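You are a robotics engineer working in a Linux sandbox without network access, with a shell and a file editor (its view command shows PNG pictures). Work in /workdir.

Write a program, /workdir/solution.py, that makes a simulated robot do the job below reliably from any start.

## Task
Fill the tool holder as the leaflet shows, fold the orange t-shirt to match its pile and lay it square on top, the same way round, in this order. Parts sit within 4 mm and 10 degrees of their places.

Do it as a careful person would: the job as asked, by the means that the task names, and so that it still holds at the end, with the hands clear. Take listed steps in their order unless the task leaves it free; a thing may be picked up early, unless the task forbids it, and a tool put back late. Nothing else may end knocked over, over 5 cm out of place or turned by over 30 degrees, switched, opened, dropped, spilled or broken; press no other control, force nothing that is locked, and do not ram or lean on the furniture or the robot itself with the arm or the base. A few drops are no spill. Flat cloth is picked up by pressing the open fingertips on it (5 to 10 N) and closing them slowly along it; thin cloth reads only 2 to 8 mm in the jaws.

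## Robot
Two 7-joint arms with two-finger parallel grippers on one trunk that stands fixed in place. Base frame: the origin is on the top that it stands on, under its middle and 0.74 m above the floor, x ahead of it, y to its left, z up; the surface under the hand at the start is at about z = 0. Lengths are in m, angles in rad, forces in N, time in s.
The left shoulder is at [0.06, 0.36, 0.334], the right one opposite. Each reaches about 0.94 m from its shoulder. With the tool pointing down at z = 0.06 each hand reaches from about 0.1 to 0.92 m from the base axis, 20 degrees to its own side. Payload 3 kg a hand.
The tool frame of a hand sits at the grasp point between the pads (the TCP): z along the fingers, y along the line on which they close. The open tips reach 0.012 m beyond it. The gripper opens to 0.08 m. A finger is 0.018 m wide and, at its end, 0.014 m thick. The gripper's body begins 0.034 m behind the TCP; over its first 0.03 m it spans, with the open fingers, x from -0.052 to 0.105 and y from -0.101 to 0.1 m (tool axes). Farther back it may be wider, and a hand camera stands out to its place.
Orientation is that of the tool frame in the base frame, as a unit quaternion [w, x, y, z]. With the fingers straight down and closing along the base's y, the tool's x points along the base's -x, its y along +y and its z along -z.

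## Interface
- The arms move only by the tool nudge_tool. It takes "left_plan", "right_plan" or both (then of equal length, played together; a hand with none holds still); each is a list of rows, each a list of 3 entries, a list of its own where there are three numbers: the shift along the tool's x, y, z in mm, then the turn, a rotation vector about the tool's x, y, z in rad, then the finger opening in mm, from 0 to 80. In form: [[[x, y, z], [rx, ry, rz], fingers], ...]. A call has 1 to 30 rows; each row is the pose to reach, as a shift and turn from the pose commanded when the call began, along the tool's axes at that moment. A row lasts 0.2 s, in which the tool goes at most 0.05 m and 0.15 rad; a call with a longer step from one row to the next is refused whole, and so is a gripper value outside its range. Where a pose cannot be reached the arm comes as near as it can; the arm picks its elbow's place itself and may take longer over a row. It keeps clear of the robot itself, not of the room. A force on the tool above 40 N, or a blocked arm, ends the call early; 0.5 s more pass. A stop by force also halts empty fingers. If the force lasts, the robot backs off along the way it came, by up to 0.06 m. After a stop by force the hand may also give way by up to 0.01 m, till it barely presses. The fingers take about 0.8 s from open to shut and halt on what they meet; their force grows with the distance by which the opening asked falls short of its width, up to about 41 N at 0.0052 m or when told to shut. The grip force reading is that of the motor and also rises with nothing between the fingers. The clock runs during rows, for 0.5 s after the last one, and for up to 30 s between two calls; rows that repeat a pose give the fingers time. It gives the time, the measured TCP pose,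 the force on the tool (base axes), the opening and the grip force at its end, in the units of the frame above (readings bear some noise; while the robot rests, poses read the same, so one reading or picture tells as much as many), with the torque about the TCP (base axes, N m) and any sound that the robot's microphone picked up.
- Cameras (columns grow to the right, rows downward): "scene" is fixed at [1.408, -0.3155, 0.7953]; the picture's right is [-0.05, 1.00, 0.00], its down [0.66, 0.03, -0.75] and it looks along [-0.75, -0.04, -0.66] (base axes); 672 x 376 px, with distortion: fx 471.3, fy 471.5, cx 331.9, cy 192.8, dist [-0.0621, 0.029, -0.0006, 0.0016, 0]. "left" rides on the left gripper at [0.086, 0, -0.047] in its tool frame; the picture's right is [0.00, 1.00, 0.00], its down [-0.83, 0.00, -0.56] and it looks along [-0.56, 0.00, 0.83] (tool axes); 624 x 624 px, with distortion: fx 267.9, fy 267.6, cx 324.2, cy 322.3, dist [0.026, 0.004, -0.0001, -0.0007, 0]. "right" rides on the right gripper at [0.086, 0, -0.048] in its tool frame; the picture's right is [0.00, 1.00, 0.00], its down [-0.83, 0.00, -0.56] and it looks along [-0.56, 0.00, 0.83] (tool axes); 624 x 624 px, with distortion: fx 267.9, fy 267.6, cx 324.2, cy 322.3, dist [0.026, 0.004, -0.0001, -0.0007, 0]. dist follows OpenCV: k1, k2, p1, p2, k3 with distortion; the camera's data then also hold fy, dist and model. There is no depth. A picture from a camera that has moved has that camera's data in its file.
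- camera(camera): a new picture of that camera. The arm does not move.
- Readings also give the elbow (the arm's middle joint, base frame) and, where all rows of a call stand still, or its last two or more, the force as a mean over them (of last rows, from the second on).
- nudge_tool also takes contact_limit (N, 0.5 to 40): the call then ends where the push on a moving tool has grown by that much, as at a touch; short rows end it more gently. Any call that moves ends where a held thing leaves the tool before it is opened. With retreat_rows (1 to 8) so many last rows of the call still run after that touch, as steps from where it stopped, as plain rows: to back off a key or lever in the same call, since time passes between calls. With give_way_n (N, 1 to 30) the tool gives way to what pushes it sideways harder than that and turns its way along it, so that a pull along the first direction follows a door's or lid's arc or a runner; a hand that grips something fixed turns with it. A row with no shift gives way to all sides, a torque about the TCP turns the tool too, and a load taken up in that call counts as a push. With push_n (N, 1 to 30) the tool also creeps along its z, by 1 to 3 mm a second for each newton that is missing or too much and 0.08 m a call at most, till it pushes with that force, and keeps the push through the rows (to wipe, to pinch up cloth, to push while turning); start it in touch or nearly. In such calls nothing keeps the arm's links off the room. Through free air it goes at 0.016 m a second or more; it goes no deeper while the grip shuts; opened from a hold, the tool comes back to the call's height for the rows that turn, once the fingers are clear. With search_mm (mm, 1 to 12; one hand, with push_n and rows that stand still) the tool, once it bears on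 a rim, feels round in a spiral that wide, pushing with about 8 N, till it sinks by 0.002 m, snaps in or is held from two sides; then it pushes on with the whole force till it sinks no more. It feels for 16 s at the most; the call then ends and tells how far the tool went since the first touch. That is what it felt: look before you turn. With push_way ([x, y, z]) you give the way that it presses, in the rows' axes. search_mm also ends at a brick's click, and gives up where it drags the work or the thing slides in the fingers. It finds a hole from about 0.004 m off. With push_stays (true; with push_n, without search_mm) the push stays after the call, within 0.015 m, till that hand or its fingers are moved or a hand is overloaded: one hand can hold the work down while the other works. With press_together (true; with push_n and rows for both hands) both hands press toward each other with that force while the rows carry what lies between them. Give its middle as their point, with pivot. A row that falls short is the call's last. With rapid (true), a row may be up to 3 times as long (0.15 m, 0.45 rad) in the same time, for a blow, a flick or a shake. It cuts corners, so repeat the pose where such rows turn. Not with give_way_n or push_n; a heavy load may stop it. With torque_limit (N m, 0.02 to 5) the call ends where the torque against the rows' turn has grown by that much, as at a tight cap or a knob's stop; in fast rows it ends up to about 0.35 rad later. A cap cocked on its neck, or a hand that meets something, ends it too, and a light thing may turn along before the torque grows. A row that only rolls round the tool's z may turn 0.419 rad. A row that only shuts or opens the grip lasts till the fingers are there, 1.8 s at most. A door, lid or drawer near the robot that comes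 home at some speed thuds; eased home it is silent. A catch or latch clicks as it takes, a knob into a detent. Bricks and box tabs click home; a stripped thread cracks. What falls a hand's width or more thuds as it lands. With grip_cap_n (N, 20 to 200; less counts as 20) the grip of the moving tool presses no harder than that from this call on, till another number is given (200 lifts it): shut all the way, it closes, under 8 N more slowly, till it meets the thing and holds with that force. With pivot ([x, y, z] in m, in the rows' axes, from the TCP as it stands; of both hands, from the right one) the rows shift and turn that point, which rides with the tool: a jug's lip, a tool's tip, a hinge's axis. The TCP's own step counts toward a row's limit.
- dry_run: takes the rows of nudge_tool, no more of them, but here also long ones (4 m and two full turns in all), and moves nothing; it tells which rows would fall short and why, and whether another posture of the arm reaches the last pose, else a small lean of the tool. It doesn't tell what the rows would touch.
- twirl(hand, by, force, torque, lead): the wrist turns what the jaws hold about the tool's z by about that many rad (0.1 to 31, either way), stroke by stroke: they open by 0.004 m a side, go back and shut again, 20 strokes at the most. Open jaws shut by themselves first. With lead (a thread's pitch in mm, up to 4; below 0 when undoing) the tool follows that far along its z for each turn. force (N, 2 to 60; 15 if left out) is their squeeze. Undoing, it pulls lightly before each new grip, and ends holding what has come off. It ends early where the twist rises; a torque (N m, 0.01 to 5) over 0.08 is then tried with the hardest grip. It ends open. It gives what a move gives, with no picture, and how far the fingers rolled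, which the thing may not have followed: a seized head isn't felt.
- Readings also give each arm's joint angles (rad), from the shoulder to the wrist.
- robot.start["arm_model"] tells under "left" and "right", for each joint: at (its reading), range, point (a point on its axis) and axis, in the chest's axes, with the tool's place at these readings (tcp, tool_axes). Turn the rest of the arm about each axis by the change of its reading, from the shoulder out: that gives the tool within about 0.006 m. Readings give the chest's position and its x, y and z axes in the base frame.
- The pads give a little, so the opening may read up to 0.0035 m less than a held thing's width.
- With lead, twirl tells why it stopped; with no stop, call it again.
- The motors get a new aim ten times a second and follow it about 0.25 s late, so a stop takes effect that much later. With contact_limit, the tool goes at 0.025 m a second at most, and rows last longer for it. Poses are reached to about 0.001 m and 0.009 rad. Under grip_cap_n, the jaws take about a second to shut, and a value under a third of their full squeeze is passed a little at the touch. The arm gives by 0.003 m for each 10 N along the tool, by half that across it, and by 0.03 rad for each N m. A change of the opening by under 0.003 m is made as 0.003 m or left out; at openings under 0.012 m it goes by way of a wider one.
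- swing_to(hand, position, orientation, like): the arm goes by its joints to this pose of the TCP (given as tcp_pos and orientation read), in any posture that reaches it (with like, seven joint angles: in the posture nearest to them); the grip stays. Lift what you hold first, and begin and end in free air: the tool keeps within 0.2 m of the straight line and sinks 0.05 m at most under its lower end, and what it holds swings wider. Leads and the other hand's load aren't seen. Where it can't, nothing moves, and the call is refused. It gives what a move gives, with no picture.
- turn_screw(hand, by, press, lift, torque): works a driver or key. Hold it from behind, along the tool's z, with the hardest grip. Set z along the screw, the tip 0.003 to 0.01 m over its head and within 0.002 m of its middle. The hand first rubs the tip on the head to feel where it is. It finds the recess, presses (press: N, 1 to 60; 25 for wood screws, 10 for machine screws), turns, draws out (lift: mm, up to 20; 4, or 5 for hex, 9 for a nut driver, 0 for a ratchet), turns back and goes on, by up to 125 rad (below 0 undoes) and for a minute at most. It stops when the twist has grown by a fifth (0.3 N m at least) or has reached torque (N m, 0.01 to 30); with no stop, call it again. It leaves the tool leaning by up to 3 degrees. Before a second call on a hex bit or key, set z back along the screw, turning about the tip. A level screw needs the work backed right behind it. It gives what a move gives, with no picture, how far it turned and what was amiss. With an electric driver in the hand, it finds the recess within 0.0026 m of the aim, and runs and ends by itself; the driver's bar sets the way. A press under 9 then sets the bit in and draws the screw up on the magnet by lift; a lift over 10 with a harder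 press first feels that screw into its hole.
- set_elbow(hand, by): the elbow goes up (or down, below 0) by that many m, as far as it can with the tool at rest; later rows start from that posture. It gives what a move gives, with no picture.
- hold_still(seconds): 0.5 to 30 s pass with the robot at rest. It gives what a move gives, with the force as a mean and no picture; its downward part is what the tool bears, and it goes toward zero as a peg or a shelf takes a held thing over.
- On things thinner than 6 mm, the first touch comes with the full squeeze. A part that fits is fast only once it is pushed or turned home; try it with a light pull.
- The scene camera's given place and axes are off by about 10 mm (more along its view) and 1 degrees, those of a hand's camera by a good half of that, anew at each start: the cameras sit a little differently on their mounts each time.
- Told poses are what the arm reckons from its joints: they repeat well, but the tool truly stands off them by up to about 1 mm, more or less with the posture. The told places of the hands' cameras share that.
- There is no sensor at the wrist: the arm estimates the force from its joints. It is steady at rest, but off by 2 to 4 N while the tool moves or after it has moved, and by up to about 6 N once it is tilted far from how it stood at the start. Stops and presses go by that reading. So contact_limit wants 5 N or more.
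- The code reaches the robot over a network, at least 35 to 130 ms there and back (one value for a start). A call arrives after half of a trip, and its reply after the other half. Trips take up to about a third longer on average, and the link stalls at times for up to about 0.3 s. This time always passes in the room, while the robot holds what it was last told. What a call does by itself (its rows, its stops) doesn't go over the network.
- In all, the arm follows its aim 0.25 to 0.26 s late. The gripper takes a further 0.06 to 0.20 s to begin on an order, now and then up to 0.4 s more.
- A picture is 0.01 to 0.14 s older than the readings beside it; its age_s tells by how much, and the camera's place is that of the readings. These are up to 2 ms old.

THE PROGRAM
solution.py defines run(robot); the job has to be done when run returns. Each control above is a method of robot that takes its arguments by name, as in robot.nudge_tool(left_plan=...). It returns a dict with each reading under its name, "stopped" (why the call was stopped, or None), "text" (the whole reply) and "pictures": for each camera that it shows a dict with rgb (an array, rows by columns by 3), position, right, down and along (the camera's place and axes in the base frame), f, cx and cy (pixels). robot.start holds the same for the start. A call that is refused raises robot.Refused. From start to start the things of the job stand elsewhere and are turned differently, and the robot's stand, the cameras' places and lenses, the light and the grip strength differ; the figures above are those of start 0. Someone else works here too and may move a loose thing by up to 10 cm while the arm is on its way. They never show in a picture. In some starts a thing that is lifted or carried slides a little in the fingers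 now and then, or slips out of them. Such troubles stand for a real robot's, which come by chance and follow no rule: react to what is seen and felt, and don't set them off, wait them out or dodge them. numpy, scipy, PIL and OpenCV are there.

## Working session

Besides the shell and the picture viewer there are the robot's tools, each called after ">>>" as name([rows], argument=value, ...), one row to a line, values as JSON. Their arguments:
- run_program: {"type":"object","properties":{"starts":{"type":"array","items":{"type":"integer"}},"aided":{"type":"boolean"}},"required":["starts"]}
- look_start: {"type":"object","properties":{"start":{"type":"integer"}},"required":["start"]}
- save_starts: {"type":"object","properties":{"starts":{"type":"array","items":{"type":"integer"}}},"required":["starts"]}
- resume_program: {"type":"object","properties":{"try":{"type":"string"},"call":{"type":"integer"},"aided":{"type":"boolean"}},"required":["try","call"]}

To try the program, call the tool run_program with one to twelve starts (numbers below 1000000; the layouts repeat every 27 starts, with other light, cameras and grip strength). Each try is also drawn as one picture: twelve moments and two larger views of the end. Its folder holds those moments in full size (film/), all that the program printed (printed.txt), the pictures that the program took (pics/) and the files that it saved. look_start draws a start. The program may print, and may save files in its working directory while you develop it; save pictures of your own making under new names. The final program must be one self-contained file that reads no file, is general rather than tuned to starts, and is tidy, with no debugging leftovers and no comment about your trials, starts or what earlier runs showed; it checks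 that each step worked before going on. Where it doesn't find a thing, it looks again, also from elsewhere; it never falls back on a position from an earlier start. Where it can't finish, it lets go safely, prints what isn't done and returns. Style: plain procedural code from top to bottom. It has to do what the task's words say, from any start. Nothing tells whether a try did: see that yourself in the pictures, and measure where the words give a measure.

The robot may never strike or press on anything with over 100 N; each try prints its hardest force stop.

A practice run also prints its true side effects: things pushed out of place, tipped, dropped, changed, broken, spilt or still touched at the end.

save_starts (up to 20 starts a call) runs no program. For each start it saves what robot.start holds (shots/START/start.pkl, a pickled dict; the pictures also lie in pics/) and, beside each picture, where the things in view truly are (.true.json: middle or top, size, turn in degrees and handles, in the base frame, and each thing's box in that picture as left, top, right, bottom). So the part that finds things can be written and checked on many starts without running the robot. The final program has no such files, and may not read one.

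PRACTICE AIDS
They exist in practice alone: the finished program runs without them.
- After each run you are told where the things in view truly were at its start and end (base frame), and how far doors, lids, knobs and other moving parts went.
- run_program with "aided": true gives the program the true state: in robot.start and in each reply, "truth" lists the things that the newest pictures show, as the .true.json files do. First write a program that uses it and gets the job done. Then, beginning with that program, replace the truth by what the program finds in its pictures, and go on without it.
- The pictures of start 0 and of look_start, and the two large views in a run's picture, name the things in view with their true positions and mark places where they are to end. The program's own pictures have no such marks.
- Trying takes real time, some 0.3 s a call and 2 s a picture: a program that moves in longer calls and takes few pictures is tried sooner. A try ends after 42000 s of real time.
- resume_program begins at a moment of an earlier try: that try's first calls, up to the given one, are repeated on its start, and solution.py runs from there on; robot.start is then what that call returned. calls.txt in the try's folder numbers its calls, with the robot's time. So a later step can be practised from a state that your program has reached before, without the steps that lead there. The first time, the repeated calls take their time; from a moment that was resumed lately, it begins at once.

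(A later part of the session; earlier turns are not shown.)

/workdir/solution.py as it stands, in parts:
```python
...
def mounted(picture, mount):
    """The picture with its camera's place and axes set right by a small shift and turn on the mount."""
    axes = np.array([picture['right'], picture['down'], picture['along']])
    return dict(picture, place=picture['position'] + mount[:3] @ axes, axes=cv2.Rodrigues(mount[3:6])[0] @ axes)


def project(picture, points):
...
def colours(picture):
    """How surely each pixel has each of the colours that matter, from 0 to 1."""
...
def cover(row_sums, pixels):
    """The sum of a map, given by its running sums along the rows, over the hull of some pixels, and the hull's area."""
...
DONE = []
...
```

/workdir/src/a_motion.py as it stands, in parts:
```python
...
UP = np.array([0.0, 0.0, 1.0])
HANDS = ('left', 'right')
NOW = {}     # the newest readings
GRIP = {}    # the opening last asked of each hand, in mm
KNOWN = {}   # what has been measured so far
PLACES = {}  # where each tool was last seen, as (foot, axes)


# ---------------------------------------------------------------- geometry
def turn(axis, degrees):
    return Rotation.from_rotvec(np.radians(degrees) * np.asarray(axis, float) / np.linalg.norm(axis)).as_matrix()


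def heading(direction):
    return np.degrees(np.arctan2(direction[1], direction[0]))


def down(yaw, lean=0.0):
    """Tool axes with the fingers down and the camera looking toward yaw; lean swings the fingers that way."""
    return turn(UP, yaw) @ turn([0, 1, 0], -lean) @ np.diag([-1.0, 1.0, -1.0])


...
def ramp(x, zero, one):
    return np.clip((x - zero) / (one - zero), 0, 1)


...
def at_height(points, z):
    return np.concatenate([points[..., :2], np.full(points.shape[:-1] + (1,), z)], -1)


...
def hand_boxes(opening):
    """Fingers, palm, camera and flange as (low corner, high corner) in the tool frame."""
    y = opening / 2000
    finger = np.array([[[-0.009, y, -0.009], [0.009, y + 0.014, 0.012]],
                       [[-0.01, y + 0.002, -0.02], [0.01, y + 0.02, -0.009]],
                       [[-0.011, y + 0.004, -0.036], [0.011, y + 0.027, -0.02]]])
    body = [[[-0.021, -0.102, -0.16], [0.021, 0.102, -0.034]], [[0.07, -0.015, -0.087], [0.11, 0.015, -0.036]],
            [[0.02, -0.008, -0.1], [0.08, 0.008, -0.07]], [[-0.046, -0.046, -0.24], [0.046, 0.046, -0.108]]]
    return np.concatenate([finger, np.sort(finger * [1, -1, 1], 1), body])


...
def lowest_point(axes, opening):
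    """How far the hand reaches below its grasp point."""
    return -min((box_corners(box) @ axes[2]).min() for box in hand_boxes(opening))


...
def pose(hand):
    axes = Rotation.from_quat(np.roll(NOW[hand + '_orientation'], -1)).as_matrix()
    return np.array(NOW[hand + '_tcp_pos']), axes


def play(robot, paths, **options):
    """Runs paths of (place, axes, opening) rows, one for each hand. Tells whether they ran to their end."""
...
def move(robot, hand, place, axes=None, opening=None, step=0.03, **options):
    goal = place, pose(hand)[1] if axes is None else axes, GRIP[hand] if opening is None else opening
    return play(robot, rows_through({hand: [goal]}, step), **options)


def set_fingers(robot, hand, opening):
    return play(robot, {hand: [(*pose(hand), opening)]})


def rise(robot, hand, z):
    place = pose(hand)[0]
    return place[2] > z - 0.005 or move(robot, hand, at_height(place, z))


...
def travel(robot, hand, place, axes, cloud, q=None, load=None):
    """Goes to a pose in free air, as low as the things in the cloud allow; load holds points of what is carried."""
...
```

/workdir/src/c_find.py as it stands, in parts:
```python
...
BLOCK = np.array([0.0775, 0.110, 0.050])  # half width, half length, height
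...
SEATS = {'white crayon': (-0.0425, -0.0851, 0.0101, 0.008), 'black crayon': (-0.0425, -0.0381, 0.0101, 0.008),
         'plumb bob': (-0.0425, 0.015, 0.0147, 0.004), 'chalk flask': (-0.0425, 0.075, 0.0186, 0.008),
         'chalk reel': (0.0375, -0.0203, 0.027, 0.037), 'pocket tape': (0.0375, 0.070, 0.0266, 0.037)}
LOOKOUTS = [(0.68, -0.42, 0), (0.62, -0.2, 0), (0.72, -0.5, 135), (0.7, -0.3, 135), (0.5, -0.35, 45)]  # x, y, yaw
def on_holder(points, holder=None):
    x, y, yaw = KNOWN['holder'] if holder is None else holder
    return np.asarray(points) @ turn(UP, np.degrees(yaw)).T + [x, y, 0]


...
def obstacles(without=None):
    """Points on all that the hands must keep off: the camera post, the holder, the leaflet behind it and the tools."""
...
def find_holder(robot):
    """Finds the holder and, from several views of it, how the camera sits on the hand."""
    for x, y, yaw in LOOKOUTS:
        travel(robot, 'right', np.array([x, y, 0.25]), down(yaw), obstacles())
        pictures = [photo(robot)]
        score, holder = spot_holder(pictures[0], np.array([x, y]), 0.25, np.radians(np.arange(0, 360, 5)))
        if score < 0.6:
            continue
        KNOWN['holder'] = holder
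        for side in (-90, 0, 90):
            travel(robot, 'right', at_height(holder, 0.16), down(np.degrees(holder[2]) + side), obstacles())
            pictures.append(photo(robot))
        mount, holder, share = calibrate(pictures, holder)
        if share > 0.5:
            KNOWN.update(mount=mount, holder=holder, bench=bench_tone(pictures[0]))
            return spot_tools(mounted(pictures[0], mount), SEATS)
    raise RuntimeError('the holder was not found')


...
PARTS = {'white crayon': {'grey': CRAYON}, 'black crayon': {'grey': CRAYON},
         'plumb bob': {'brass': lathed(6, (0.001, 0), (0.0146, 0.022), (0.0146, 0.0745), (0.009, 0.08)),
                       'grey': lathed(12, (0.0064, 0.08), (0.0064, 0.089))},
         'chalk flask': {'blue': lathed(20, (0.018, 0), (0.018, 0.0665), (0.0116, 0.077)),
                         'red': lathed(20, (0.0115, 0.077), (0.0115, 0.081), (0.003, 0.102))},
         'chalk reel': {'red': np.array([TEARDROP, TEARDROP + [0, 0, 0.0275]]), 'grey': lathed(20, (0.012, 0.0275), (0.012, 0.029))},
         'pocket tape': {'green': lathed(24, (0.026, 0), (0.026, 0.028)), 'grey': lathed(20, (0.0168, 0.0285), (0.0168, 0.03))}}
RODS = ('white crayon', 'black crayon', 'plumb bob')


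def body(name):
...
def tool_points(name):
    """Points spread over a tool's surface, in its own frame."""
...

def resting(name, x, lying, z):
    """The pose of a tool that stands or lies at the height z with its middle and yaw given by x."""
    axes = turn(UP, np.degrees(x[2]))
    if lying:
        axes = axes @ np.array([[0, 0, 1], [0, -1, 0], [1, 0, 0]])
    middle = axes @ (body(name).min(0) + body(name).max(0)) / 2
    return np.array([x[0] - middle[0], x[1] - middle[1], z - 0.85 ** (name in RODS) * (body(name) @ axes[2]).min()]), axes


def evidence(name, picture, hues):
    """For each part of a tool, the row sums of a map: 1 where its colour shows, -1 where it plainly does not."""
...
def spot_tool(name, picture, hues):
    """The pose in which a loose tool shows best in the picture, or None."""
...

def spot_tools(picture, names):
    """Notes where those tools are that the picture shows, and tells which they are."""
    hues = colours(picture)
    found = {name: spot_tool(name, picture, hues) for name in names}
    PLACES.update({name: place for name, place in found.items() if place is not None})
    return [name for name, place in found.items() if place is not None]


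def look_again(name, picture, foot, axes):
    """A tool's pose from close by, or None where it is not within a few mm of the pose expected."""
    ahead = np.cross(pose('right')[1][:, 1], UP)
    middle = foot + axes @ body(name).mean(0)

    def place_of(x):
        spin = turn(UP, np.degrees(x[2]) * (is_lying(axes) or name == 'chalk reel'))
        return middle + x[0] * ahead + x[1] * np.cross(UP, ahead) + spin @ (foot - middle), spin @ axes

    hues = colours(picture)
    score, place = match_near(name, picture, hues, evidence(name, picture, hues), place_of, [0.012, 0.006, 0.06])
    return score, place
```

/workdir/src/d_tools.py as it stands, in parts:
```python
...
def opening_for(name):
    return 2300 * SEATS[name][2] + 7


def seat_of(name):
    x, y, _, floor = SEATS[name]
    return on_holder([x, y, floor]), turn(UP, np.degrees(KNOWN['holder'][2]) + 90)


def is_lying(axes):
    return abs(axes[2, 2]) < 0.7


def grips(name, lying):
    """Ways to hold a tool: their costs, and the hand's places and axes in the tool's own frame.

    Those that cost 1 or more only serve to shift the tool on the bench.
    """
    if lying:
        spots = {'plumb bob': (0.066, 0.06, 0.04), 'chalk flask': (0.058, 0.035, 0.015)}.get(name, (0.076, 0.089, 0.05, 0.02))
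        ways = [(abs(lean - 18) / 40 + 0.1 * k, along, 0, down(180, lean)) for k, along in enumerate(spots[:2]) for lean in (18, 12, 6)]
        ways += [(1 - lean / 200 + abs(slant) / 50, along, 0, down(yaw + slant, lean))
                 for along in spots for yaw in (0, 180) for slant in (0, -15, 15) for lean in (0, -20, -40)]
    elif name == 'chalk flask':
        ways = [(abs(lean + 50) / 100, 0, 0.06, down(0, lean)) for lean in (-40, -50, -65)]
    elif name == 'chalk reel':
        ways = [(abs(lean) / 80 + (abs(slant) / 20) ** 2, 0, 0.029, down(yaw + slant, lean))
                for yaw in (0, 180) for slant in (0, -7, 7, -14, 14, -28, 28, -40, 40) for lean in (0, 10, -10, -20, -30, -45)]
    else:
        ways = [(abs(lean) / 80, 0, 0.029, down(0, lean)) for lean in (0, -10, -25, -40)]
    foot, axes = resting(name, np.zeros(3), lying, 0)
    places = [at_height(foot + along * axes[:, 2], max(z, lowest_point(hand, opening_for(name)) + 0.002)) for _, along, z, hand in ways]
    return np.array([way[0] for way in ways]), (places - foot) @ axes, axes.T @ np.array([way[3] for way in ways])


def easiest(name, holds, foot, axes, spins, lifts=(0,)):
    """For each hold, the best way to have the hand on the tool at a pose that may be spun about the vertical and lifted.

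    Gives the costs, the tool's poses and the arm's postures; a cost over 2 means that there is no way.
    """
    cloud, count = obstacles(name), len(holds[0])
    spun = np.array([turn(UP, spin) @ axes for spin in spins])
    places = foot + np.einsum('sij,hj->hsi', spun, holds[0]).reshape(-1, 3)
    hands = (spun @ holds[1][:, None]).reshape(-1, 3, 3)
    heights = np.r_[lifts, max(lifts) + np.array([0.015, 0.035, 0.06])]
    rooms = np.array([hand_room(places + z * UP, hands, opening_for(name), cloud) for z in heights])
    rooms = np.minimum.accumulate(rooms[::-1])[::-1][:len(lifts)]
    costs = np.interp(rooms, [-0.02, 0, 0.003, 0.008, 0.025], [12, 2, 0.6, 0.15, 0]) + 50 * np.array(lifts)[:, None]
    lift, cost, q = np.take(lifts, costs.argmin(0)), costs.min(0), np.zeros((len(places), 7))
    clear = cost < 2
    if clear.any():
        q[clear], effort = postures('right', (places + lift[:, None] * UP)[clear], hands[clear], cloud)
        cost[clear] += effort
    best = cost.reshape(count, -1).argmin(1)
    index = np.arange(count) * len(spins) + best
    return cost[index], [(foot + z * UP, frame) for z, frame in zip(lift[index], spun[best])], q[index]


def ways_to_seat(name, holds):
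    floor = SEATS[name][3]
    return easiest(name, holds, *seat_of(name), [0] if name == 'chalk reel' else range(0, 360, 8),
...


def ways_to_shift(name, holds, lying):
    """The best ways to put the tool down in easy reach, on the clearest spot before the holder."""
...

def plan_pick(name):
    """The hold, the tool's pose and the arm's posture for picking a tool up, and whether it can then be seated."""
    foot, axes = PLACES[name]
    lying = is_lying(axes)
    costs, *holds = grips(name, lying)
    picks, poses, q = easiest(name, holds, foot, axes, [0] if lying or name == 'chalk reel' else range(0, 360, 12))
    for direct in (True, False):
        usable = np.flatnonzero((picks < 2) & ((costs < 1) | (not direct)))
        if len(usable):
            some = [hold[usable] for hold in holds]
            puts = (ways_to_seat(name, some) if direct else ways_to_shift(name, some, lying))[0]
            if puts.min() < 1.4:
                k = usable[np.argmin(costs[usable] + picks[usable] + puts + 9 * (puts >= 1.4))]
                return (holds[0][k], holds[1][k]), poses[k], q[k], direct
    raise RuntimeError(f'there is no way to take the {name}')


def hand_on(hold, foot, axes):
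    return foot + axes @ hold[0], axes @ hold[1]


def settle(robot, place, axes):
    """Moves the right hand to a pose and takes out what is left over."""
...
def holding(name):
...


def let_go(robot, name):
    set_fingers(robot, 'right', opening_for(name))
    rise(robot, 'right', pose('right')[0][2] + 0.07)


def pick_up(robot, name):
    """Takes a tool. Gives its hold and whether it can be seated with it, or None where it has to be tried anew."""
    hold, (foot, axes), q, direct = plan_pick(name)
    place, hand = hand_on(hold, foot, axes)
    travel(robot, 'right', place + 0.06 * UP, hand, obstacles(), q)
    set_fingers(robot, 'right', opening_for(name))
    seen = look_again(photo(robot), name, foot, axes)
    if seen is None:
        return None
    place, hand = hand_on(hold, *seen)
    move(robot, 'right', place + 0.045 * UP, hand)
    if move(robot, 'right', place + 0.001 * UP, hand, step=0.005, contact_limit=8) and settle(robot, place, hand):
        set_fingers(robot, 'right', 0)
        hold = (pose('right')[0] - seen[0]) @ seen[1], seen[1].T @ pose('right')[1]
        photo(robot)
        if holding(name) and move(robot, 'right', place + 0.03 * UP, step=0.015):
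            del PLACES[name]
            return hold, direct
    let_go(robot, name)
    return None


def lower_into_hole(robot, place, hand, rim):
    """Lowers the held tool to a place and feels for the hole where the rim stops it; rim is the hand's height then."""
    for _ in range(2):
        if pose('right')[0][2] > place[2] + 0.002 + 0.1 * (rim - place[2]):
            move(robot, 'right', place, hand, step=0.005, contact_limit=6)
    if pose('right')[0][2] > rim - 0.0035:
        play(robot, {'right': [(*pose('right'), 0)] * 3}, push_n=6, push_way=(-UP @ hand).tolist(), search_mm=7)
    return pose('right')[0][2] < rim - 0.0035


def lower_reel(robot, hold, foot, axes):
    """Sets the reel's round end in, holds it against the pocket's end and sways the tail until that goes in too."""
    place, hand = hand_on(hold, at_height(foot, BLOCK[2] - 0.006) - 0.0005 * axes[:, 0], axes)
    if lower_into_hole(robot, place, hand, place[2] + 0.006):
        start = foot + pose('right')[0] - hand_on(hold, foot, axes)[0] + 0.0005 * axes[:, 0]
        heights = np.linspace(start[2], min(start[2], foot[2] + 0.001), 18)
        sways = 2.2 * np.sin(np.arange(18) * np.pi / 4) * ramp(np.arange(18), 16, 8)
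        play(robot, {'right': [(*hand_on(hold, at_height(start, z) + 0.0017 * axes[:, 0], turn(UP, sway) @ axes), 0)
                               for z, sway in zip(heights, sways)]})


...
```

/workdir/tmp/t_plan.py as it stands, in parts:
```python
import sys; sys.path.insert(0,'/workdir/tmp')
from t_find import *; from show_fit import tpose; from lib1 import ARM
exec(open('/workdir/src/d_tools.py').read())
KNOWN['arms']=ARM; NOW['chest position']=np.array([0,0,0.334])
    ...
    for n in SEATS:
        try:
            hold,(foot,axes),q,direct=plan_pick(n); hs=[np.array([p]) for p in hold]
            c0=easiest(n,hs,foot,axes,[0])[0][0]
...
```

```bash
cd /workdir; python3 - <<'EOF'
s=open('src/a_motion.py').read()
s=s.replace('''            [[0.02, -0.008, -0.1], [0.08, 0.008, -0.07]], [[-0.046, -0.046, -0.24], [0.046, 0.046, -0.108]]]''','''            [[0.02, -0.008, -0.1], [0.08, 0.008, -0.07]], [[-0.052, -0.021, -0.11], [-0.02, 0.021, -0.042]],
            [[-0.046, -0.046, -0.24], [0.046, 0.046, -0.108]]]''').replace("Fingers, palm, camera and flange","Fingers, palm, camera, mounts and flange")
open('src/a_motion.py','w').write(s)

s=open('src/c_find.py').read()
s=s.replace("    return score, place\n","    return place if score > 0.4 and np.linalg.norm(place[0] - foot) < 0.012 else None\n")
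s=s.replace('''def spot_tools(picture, names):
    """Notes where those tools are that the picture shows, and tells which they are."""
    hues = colours(picture)
    found = {name: spot_tool(name, picture, hues) for name in names}
    PLACES.update({name: place for name, place in found.items() if place is not None})
    return [name for name, place in found.items() if place is not None]
''','''def spot_tools(picture):
    """Notes where the loose tools are that the picture shows."""
    hues = colours(picture)
    found = {name: spot_tool(name, picture, hues) for name in SEATS if name not in DONE}
    PLACES.update({name: place for name, place in found.items() if place is not None})


def seat_of(name):
    x, y, _, floor = SEATS[name]
    return on_holder([x, y, floor]), turn(UP, np.degrees(KNOWN['holder'][2]) + 90)


def shows_in_seat(name, picture):
    """Tells whether a tool's colours fill its outline where it is to stand out of the holder."""
    (foot, axes), maps = seat_of(name), evidence(name, picture, colours(picture))
    total, area = np.sum([cover(maps[colour], project(picture, np.maximum(part.reshape(-1, 3) @ axes.T + foot, [-9, -9, BLOCK[2]])))
                          for colour, part in PARTS[name].items()], 0)
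    print('  in seat', name, round(total / area, 2))
    return total / area > 0.1
''').replace("            return spot_tools(mounted(pictures[0], mount), SEATS)\n","            return\n")
open('src/c_find.py','w').write(s)
s=open('src/a_motion.py').read()
s=s.replace("PLACES = {}  # where each tool was last seen, as (foot, axes)\n","PLACES = {}  # where each tool was last seen, as (foot, axes)\nDONE = []    # the steps that are done and checked\n")
open('src/a_motion.py','w').write(s)

s=open('src/d_tools.py').read()
a=s.index('def seat_of('); b=s.index('def is_lying(')
s=s[:a]+s[b:]
s=s.replace('''def is_lying(axes):
    return abs(axes[2, 2]) < 0.7


''','')
s=s.replace('''{'plumb bob': (0.066, 0.06, 0.04),''','''{'plumb bob': (0.069, 0.064, 0.04),''')
s=s.replace("for k, along in enumerate(spots[:2]) for lean in (18, 12, 6)]","for k, along in enumerate(spots[:2])\n                for lean in ((18,) if name == 'plumb bob' else (18, 12, 6))]")
s=s.replace("lowest_point(hand, opening_for(name)) + 0.002))","lowest_point(hand, opening_for(name)) + 0.0012))")
s=s.replace("+ 50 * np.array(lifts)[:, None]","+ 35 * np.array(lifts)[:, None]")
a=s.index('def plan_pick('); b=s.index('def hand_on(')
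s=s[:a]+'''def plan_pick(name, tried):
    """The hold, the tool's pose and the arm's posture for picking a tool up, and whether it can then be seated."""
    foot, axes = PLACES[name]
    lying = is_lying(axes)
    costs, *holds = grips(name, lying)
    picks, poses, q = easiest(name, holds, foot, axes, [0] if lying or name == 'chalk reel' else range(0, 360, 12))
    for direct in (True, False) if foot[2] < 0.02 else (False,):
        usable = np.flatnonzero((picks < 2) & ((costs < 1) | (not direct)))
        if len(usable):
            some = [hold[usable] for hold in holds]
            puts = (ways_to_seat(name, some) if direct else ways_to_shift(name, some, lying))[0]
            puts += [0.3 * tried.count(k) * (1 + tried.count(k)) for k in usable]
            if puts.min() < 1.6:
                tried.append(usable[np.argmin(costs[usable] + picks[usable] + puts + 9 * (puts >= 1.6))])
                return (holds[0][tried[-1]], holds[1][tried[-1]]), poses[tried[-1]], q[tried[-1]], direct
    raise RuntimeError(f'there is no way to take the {name}')


'''+s[b:]
a=s.index('def let_go('); b=s.index('def lower_into_hole(')
s=s[:a]+'''def let_go(robot, name):
    set_fingers(robot, 'right', min(1000 * NOW['right_width'] + 5, opening_for(name)))
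    set_fingers(robot, 'right', opening_for(name))
    rise(robot, 'right', pose('right')[0][2] + 0.07)


def pick_up(robot, name, hold, foot, axes, q):
    """Takes a tool with about the hold planned. Gives the hold that it has, or None where it came up empty."""
    place, hand = hand_on(hold, foot, axes)
    if not travel(robot, 'right', place + 0.06 * UP, hand, obstacles(), q):
        return None
    set_fingers(robot, 'right', opening_for(name))
    seen = look_again(name, photo(robot), foot, axes) if foot[2] < 0.02 else (foot, axes)
    if seen is None:
        return None
    place, hand = hand_on(hold, *seen)
    move(robot, 'right', place + 0.045 * UP, hand)
    if move(robot, 'right', place + 0.001 * UP, hand, step=0.005, contact_limit=8) and settle(robot, place, hand):
        set_fingers(robot, 'right', 0)
        hold = (pose('right')[0] - seen[0]) @ seen[1], seen[1].T @ pose('right')[1]
        if holding(name) and move(robot, 'right', place + 0.03 * UP, step=0.015):
            return hold
    let_go(robot, name)
    return None


def carry(robot, name, hold, foot, axes, q):
    """Carries the held tool to a pose in free air."""
    place, hand = hand_on(hold, foot, axes)
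    load = (tool_points(name) - hold[0]) @ hold[1]
    return travel(robot, 'right', place, hand, obstacles(name), q, load) and settle(robot, place, hand) and holding(name)


'''+s[b:]
a=s.index('    if lower_into_hole(robot, place, hand, place[2] + 0.006):')
s=s[:a]+'''    if not lower_into_hole(robot, place, hand, place[2] + 0.006):
        return False
    start = foot + pose('right')[0] - hand_on(hold, foot, axes)[0] + 0.0005 * axes[:, 0]
    heights = np.linspace(start[2], min(start[2], foot[2] + 0.001), 18)
    sways = 2.2 * np.sin(np.arange(18) * np.pi / 4) * ramp(np.arange(18), 16, 8)
    return play(robot, {'right': [(*hand_on(hold, at_height(start, z) + 0.0017 * axes[:, 0], turn(UP, sway) @ axes), 0)
                                  for z, sway in zip(heights, sways)]})


def insert(robot, name, hold):
    """Carries the held tool to its seat and lowers it. Tells whether it went in."""
    (cost,), ((foot, axes),), (q,) = ways_to_seat(name, [np.array([part]) for part in hold])
    place, hand = hand_on(hold, foot, axes)
    print('  put', round(cost, 2), 'z', foot[2].round(3), 'heading', round(heading(np.cross(hand[:, 1], UP))))
    if not carry(robot, name, hold, at_height(foot, BLOCK[2] + 0.01), axes, q):
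        return False
    if name == 'chalk reel':
        return lower_reel(robot, hold, foot, axes)
    return lower_into_hole(robot, place, hand, place[2] + BLOCK[2] - foot[2])


def set_aside(robot, name, hold, lying):
    """Sets the held tool down on a clear spot of the bench, from where it is easier to take."""
    _, ((foot, axes),), (q,) = ways_to_shift(name, [np.array([part]) for part in hold], lying)
    print('  aside')
    rise(robot, 'right', pose('right')[0][2] + 0.02)
    carry(robot, name, hold, foot + 0.015 * UP, axes, q)
    if holding(name):
        move(robot, 'right', at_height(pose('right')[0], hand_on(hold, foot, axes)[0][2]), step=0.005, contact_limit=6)


def lies_flush(robot, name):
    """Feels with the fingertips whether a flat tool lies on its pocket's floor."""
    foot, axes = seat_of(name)
    top = foot + axes @ ([-0.045, 0, 0.032] if name == 'chalk reel' else [0, 0, 0.03])
    _, ((_, frame),), (q,) = easiest(name, (np.array([0.012 * UP]), down(0)[None]), top, np.eye(3), range(0, 360, 15))
    place, hand = top + 0.012 * UP, frame @ down(0)
    set_fingers(robot, 'right', 0)
    if travel(robot, 'right', place + 0.022 * UP, hand, obstacles(), q):
        move(robot, 'right', place - 0.008 * UP, hand, step=0.003, contact_limit=5)
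    height = pose('right')[0][2] - place[2]
    print('  touch', round(1000 * height, 1), NOW['right_contact_force'])
    rise(robot, 'right', place[2] + 0.06)
    return height < 0.0035


def look_round(robot, name, inserted=False):
    """Looks for a tool, in its seat if it was put there, from one place after another; notes the loose ones too."""
    PLACES.pop(name, None)
    set_fingers(robot, 'right', 80)
    for x, y, yaw in LOOKOUTS:
        travel(robot, 'right', np.array([x, y, 0.25]), down(yaw), obstacles())
        picture = photo(robot)
        if inserted and shows_in_seat(name, picture):
            PLACES[name] = seat_of(name)
            DONE.append(name)
        spot_tools(picture)
        if name in PLACES:
            return
    raise RuntimeError(f'the {name} was not found')


def seat_tool(robot, name):
    tried = []
    if name not in PLACES:
        look_round(robot, name)
    while name not in DONE:
        if len(tried) == 9:
            raise RuntimeError(f'the {name} would not go into its seat')
        hold, (foot, axes), q, direct = plan_pick(name, tried)
        hold = pick_up(robot, name, hold, foot, axes, q)
        inserted = bool(hold) and direct and insert(robot, name, hold)
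        if hold:
            print('  lowered', inserted, NOW['right_tcp_pos'][2], NOW['right_contact_force'])
            if not inserted and holding(name):
                set_aside(robot, name, hold, is_lying(axes))
            let_go(robot, name)
        if inserted:
            PLACES[name] = seat_of(name)
        if not (inserted and name in FLAT and not lies_flush(robot, name)):
            look_round(robot, name, inserted)
'''
open('src/d_tools.py','w').write(s)
s=open('src/c_find.py').read()
s=s.replace("RODS = ('white crayon', 'black crayon', 'plumb bob')\n","RODS = ('white crayon', 'black crayon', 'plumb bob')\nFLAT = ('chalk reel', 'pocket tape')\n")
s=s.replace("def resting(","def is_lying(axes):\n    return abs(axes[2, 2]) < 0.7\n\n\ndef resting(")
open('src/c_find.py','w').write(s)
EOF
cat > tmp/dev_head.py <<'EOF'


import pickle, builtins, sys
LOG = []
def print(*a): builtins.print(*a, file=open('log.txt', 'a'))
def _wrap(robot):
    class R:
        start, Refused = robot.start, robot.Refused
        def __getattr__(self, k):
            f = getattr(robot, k)
            def g(**kw):
                r = f(**kw)
                if k == 'camera':
                    NOW['truth'] = r.get('truth', [])
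                else:
                    r.pop('truth', None)
                    if r['stopped']: print('   stop', r['clock'], k, {a: b for a, b in kw.items() if 'plan' not in a and k != 'swing_to'}, r['stopped'][:75], np.round(r['right_tcp_pos'], 3))
                    extra = [l for l in r['text'].split('\n') if any(w in l for w in ('sound', 'heard', 'went', 'short', 'thud', 'click', 'reach'))]
                    if extra: print('   text', r['clock'], [e[:160] for e in extra])
                return r
            return g
    return R()

_photo = photo
def photo(robot, *a):
    p = _photo(robot, *a); f = sys._getframe(1)
    keep = {k: f.f_locals[k] for k in ('name', 'hold', 'inserted') if k in f.f_locals}
    tag = f.f_code.co_name
    pickle.dump(dict(picture={k: v for k, v in p.items() if k != 'free'}, now={k: v for k, v in NOW.items() if k != 'pictures'}, known=KNOWN, places=PLACES, done=DONE, tag=tag, **keep), open('%02d_%s.pkl' % (len(LOG), tag), 'wb')); LOG.append(tag)
    t = next((t for t in NOW.get('truth', []) if t['name'] == keep.get('name')), None)
    print('  ', len(LOG) - 1, tag, keep.get('name'), NOW['clock'], t and (t['centre'], 'yaw', t['yaw'], 'tilt', t['tilt'], 'foot', t['foot_top_z'][0]))
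    return p

def _init(robot):
    NOW.update(robot.start); GRIP.update({h: 1000 * NOW[h + '_width'] for h in HANDS})
    if 'arm_model' in robot.start: KNOWN.update(arms=robot.start['arm_model'], mount=np.zeros(6))
    return _wrap(robot)
EOF
cat > tmp/dev_tools.py <<'EOF'

def run(robot):
    robot = _init(robot)
    move(robot, 'left', np.array([0.45, 0.3, 0.3]))
    try:
        find_holder(robot)
        for name in SEATS:
            seat_tool(robot, name); print(name, 'DONE', NOW['clock'])
    except RuntimeError as e:
        print('FAILED', e)
EOF
cat src/[a-d]_*.py tmp/dev_head.py tmp/dev_tools.py > solution.py
sed -i 's/plan_pick(n)/plan_pick(n,[])/' tmp/t_plan.py; cd tmp; python3 t_plan.py | cut -c1-175
```

```text
 0 | 0.3 0.2 y-140 l 18 y  71 d 1 | 0.0 0.2 y-147 l 18 y  79 d 1 | 1.0 0.9 y-126 l 18 y  47 d21 | 0.1 0.4 y 130 l-50 y  87 d 7 | 0.0 0.5 y -41 l 10 y -52 d 7 | 0.1 0.3 y -98 l
 1 | 0.7 0.2 y-136 l 18 y  71 d 1 | 0.2 0.2 y-142 l 18 y  79 d 1 | 0.7 0.9 y-136 l 18 y  47 d21 | 0.1 0.4 y 110 l-50 y  87 d 7 |*0.3 0.0 y 128 l-45 y 127 d 0 | 0.1 0.3 y  14 l
 2 | 0.4 0.2 y-135 l 18 y  71 d 1 | 0.2 0.2 y-137 l 18 y  79 d 1 | 0.4 0.9 y-138 l 18 y  47 d21 | 0.1 0.4 y 133 l-50 y  87 d 7 | 0.1 0.5 y -44 l 10 y -52 d 7 | 0.1 0.3 y  20 l
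 3 | 0.4 0.2 y-140 l 18 y  71 d 1 | 0.5 0.2 y-137 l 18 y  79 d 1 | 0.7 0.9 y-145 l 18 y  47 d21 | 0.2 0.4 y 154 l-40 y 135 d 5 | 0.0 0.5 y -49 l 10 y -52 d 7 | 0.1 0.3 y-105 l
 4 | 0.3 0.2 y-133 l 18 y  71 d 1 | 0.1 0.2 y-147 l 18 y  79 d 1 | 1.4 0.9 y-127 l 18 y  47 d21 | 0.2 0.4 y 145 l-40 y 135 d 5 | 0.7 0.9 y 139 l-20 y 135 d 7 | 0.1 0.3 y -80 l
 5 | 0.3 0.2 y-133 l 18 y  71 d 1 | 0.2 0.2 y-135 l 18 y  79 d 1 | 0.8 0.9 y-132 l 18 y  47 d21 | 0.1 0.4 y 105 l-50 y  87 d 7 | 0.2 0.5 y -40 l 10 y -52 d 7 | 0.1 0.3 y 180 l
 6 | 0.4 0.2 y-135 l 18 y  87 d 1 | 0.2 0.2 y-136 l 18 y  79 d 1 |*0.2 0.0 y-145 l -0 y-150 d12 | 0.2 0.4 y 134 l-50 y  87 d 7 |*0.6 0.1 y 154 l-45 y 148 d 0 | 0.2 0.3 y-102 l
 7 | 0.2 0.2 y-147 l 18 y  71 d 1 | 0.4 0.2 y-141 l 18 y  79 d 1 |*0.5 0.0 y  43 l-20 y  60 d12 | 0.1 0.4 y-141 l-50 y  87 d 7 | 0.1 0.9 y 119 l-20 y 135 d 7 | 0.1 0.3 y  20 l
 8 | 0.4 0.6 y-146 l 18 y  87 d11 | 0.0 0.2 y-143 l 18 y  79 d 1 | 0.6 0.9 y-143 l 18 y  47 d21 | 0.1 0.4 y 139 l-50 y  87 d 7 | 0.1 0.7 y 121 l-20 y 128 d 7 | 0.1 0.3 y  24 l
 9 | 0.2 0.2 y-139 l 18 y  71 d 1 | 0.1 0.2 y-131 l 18 y  79 d 1 |*0.1 0.0 y  39 l-20 y  30 d12 | 0.1 0.4 y 115 l-50 y  87 d 7 | 0.0 0.5 y -57 l 10 y -52 d 7 | 0.1 0.3 y  12 l
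10 | 0.4 0.2 y-140 l 18 y  87 d 1 | 0.3 0.2 y-115 l 18 y  79 d 1 |*0.1 0.0 y  48 l-20 y  30 d12 | 0.2 0.4 y 126 l-40 y 135 d 5 | 0.0 0.5 y -43 l 10 y -52 d 7 | 0.1 0.3 y -86 l
11 | 0.8 0.2 y-138 l 18 y  71 d 1 | 1.2 0.2 y-154 l 18 y  79 d 1 | 1.7 1.1 y-130 l 18 y  47 d25 | 0.2 0.4 y 106 l-50 y  87 d 7 | 0.5 0.9 y 123 l-20 y 135 d 7 | 0.1 0.3 y  33 l
12 | 1.0 0.2 y-143 l 18 y  71 d 1 | 0.2 0.2 y-131 l 18 y  79 d 1 | 0.4 0.9 y-136 l 18 y  47 d21 | 0.1 0.4 y 166 l-40 y 135 d 5 | 0.0 0.5 y -40 l 10 y -52 d 7 | 0.1 0.3 y -90 l
13 | 0.2 0.2 y-142 l 18 y  87 d 1 |*0.4 0.0 y  48 l-20 y  75 d 9 | 0.6 0.9 y-143 l 18 y  47 d21 | 0.2 0.4 y  93 l-50 y  87 d 7 | 0.1 0.5 y -34 l 10 y -52 d 7 | 0.1 0.3 y  27 l
14 | 0.6 0.2 y-129 l 18 y  87 d 1 | 0.3 0.2 y-124 l 18 y  79 d 1 | 0.2 0.9 y-150 l 18 y  47 d21 | 0.2 0.4 y-139 l-40 y 135 d 5 | 0.1 0.9 y 139 l-20 y 135 d 7 | 0.1 0.3 y -99 l
15 | 0.2 0.2 y-142 l 18 y  71 d 1 | 0.1 0.2 y-143 l 18 y  79 d 1 |*0.4 0.1 y-154 l -0 y-150 d12 | 0.1 0.4 y 103 l-50 y  87 d 7 |*0.1 0.0 y 127 l-30 y 127 d 0 | 0.1 0.3 y  32 l
16 | 0.3 0.2 y-136 l 18 y  71 d 1 | 0.1 0.2 y-140 l 18 y  79 d 1 | 0.8 0.9 y-137 l 18 y  47 d21 | 0.1 0.4 y 108 l-50 y  87 d 7 | 0.9 0.9 y 130 l-20 y 135 d 7 | 0.1 0.3 y-110 l
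17 | 0.1 0.2 y-135 l 18 y  71 d 1 | 0.1 0.2 y-159 l 18 y  79 d 1 | 0.3 0.9 y-149 l 18 y  47 d21 | 0.1 0.4 y 108 l-50 y  87 d 7 | 0.1 0.7 y 128 l-20 y 128 d 7 | 0.1 0.3 y  16 l
18 | 0.6 0.2 y-129 l 18 y  71 d 1 | 0.0 0.2 y-163 l 18 y  79 d 1 | 0.8 0.9 y-135 l 18 y  47 d21 | 0.0 0.4 y-148 l-40 y 135 d 5 | 0.2 0.9 y 125 l-20 y 135 d 7 | 0.1 0.3 y -99 l
19 | 0.9 0.2 y-126 l 18 y  71 d 1 | 1.1 0.2 y-152 l 18 y  79 d 1 |*0.1 0.0 y  50 l-20 y  30 d12 | 0.1 0.4 y 112 l-50 y  87 d 7 | 0.0 0.5 y -44 l 10 y -52 d 7 | 0.1 0.3 y -97 l
20 | 0.7 0.2 y-128 l 18 y  71 d 1 | 0.2 0.2 y-128 l 18 y  79 d 1 | 0.6 0.9 y-134 l 18 y  47 d21 | 0.2 0.4 y 145 l-40 y 135 d 5 | 0.5 0.9 y 124 l-20 y 135 d 7 | 0.1 0.3 y-104 l
21 | 0.7 0.2 y-138 l 18 y  71 d 1 | 0.4 0.2 y-121 l 18 y  79 d 1 | 0.6 0.9 y-135 l 18 y  47 d21 | 0.1 0.4 y 123 l-50 y  87 d 7 |*0.1 0.0 y 138 l-30 y 127 d 0 | 0.1 0.3 y -89 l
22 | 0.2 0.4 y-143 l 12 y  79 d 5 | 0.6 0.3 y-123 l 12 y  71 d 5 |*0.3 0.0 y-136 l-20 y-120 d12 | 0.1 0.4 y 164 l-40 y 135 d 5 |*0.0 0.0 y 136 l-45 y 127 d 0 | 0.1 0.3 y  14 l
23 | 0.8 0.2 y-131 l 18 y  71 d 1 | 0.1 0.2 y-138 l 18 y  79 d 1 | 0.5 0.9 y-136 l 18 y  47 d21 | 0.2 0.4 y  99 l-50 y  87 d 7 | 0.1 0.9 y 143 l-20 y 135 d 7 | 0.1 0.3 y  29 l
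24 | 0.6 0.2 y-131 l 18 y  71 d 1 | 0.3 0.2 y-118 l 18 y  79 d 1 | 0.7 0.9 y-132 l 18 y  47 d21 | 0.1 0.4 y 103 l-50 y  87 d 7 |*0.3 0.0 y 127 l-45 y 134 d 0 | 0.1 0.3 y  26 l
25 | 0.8 0.2 y-139 l 18 y  71 d 1 | 0.1 0.2 y-151 l 18 y  79 d 1 | 0.4 0.9 y-140 l 18 y  47 d21 | 0.1 0.4 y 110 l-50 y  87 d 7 | 0.3 0.5 y 132 l-10 y 128 d 7 | 0.1 0.3 y  69 l
```

```bash
cd /workdir; python3 - <<'EOF'
s=open('src/d_tools.py').read()
s=s.replace("(0.069, 0.064, 0.04)","(0.071, 0.067, 0.04)")
s=s.replace("""ways = [(abs(lean - 18) / 40 + 0.1 * k, along, 0, down(180, lean)) for k, along in enumerate(spots[:2])
                for lean in ((18,) if name == 'plumb bob' else (18, 12, 6))]""","""leans = (25, 22) if name == 'plumb bob' else (18, 12, 6)
        ways = [((leans[0] - lean) / 40 + 0.1 * k, along, 0, down(180, lean)) for k, along in enumerate(spots[:2]) for lean in leans]""")
open('src/d_tools.py','w').write(s)
EOF
cat src/[a-d]_*.py tmp/dev_head.py tmp/dev_tools.py > solution.py; cd tmp; python3 t_plan.py | cut -d'|' -f1,4 | paste - - -
```

```text
 0 | 1.3 0.7 y-126 l 25 y  55 d15 	 1 | 1.0 0.9 y-136 l 22 y  87 d21 	 2 | 0.6 0.8 y-138 l 22 y  87 d17 
 3 |*0.1 0.0 y  35 l -0 y  30 d12 	 4 | 1.8 0.9 y-127 l 22 y  87 d21 	 5 | 1.0 0.8 y-132 l 22 y  87 d17 
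 6 |*0.2 0.0 y-145 l -0 y-150 d12 	 7 |*0.5 0.0 y  43 l-20 y  60 d12 	 8 | 1.1 0.8 y-143 l 22 y  87 d17 
 9 |*0.1 0.0 y  39 l-20 y  30 d12 	10 |*0.1 0.0 y  48 l-20 y  30 d12 	11 |*0.1 0.0 y  50 l -0 y  60 d12 
12 | 0.6 0.7 y-136 l 25 y  55 d15 	13 | 0.7 0.7 y-143 l 25 y  55 d15 	14 | 0.5 0.8 y-150 l 22 y  87 d17 
15 |*0.4 0.1 y-154 l -0 y-150 d12 	16 | 1.0 0.8 y-137 l 22 y  87 d17 	17 | 0.8 0.9 y-149 l 22 y  87 d21 
18 | 1.2 0.8 y-135 l 22 y  87 d17 	19 |*0.1 0.0 y  50 l-20 y  30 d12 	20 | 0.8 0.8 y-134 l 22 y  87 d17 
21 | 0.8 0.8 y-135 l 22 y  87 d17 	22 |*0.3 0.0 y-136 l-20 y-120 d12 	23 | 0.6 0.8 y-136 l 22 y  87 d17 
24 | 0.9 0.8 y-132 l 22 y  87 d17 	25 | 0.8 0.8 y-140 l 22 y  87 d17 	
```

```bash
cd /workdir; python3 - <<'EOF'
s=open('src/d_tools.py').read()
s=s.replace("""    place, hand = hand_on(hold, foot, axes)
    print('  put',""","""    foot = at_height(foot, max(foot[2] - 0.005, SEATS[name][3] + 0.001))
    place, hand = hand_on(hold, foot, axes)
    print('  put',""")
open('src/d_tools.py','w').write(s)
EOF
cat src/[a-d]_*.py tmp/dev_head.py tmp/dev_tools.py > solution.py
cat > tmp/brief.py <<'EOF'
import sys,re,glob
for f in sorted(sum((glob.glob('/workdir/runs/%s*/log.txt'%a) for a in sys.argv[1:]),[])):
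    out=[]; last=''
    for l in open(f).read().split('\n'):
        m=re.search(r'look_round .*tilt., (\d+), .foot., ([-\d.]+)',l)
        if m: last='t%s f%.0f'%(m[1],1000*float(m[2]))
        elif 'pick_up' in l: out.append('p')
        elif 'left the' in l: out.append('LOST@'+l.split()[1])
        elif 'passed' in l: out.append('FORCE@'+l.split()[1])
        elif 'first touch' in l: out.append('search')
        elif 'aside' in l: out.append('aside')
        elif 'in seat' in l: out.append('s'+l.split()[-1]+' '+last)
        elif 'DONE' in l: out.append('|')
        elif 'FAILED' in l or 'text' in l: out.append(re.sub(r'\s+',' ',l)[:60])
        elif l.startswith('  touch'): out.append('T'+l.split()[1])
        elif 'stop' in l: out.append('x')
    print(f.split('/')[3][4:],' '.join(out)[:330])
EOF
```

```text
(no output)
```

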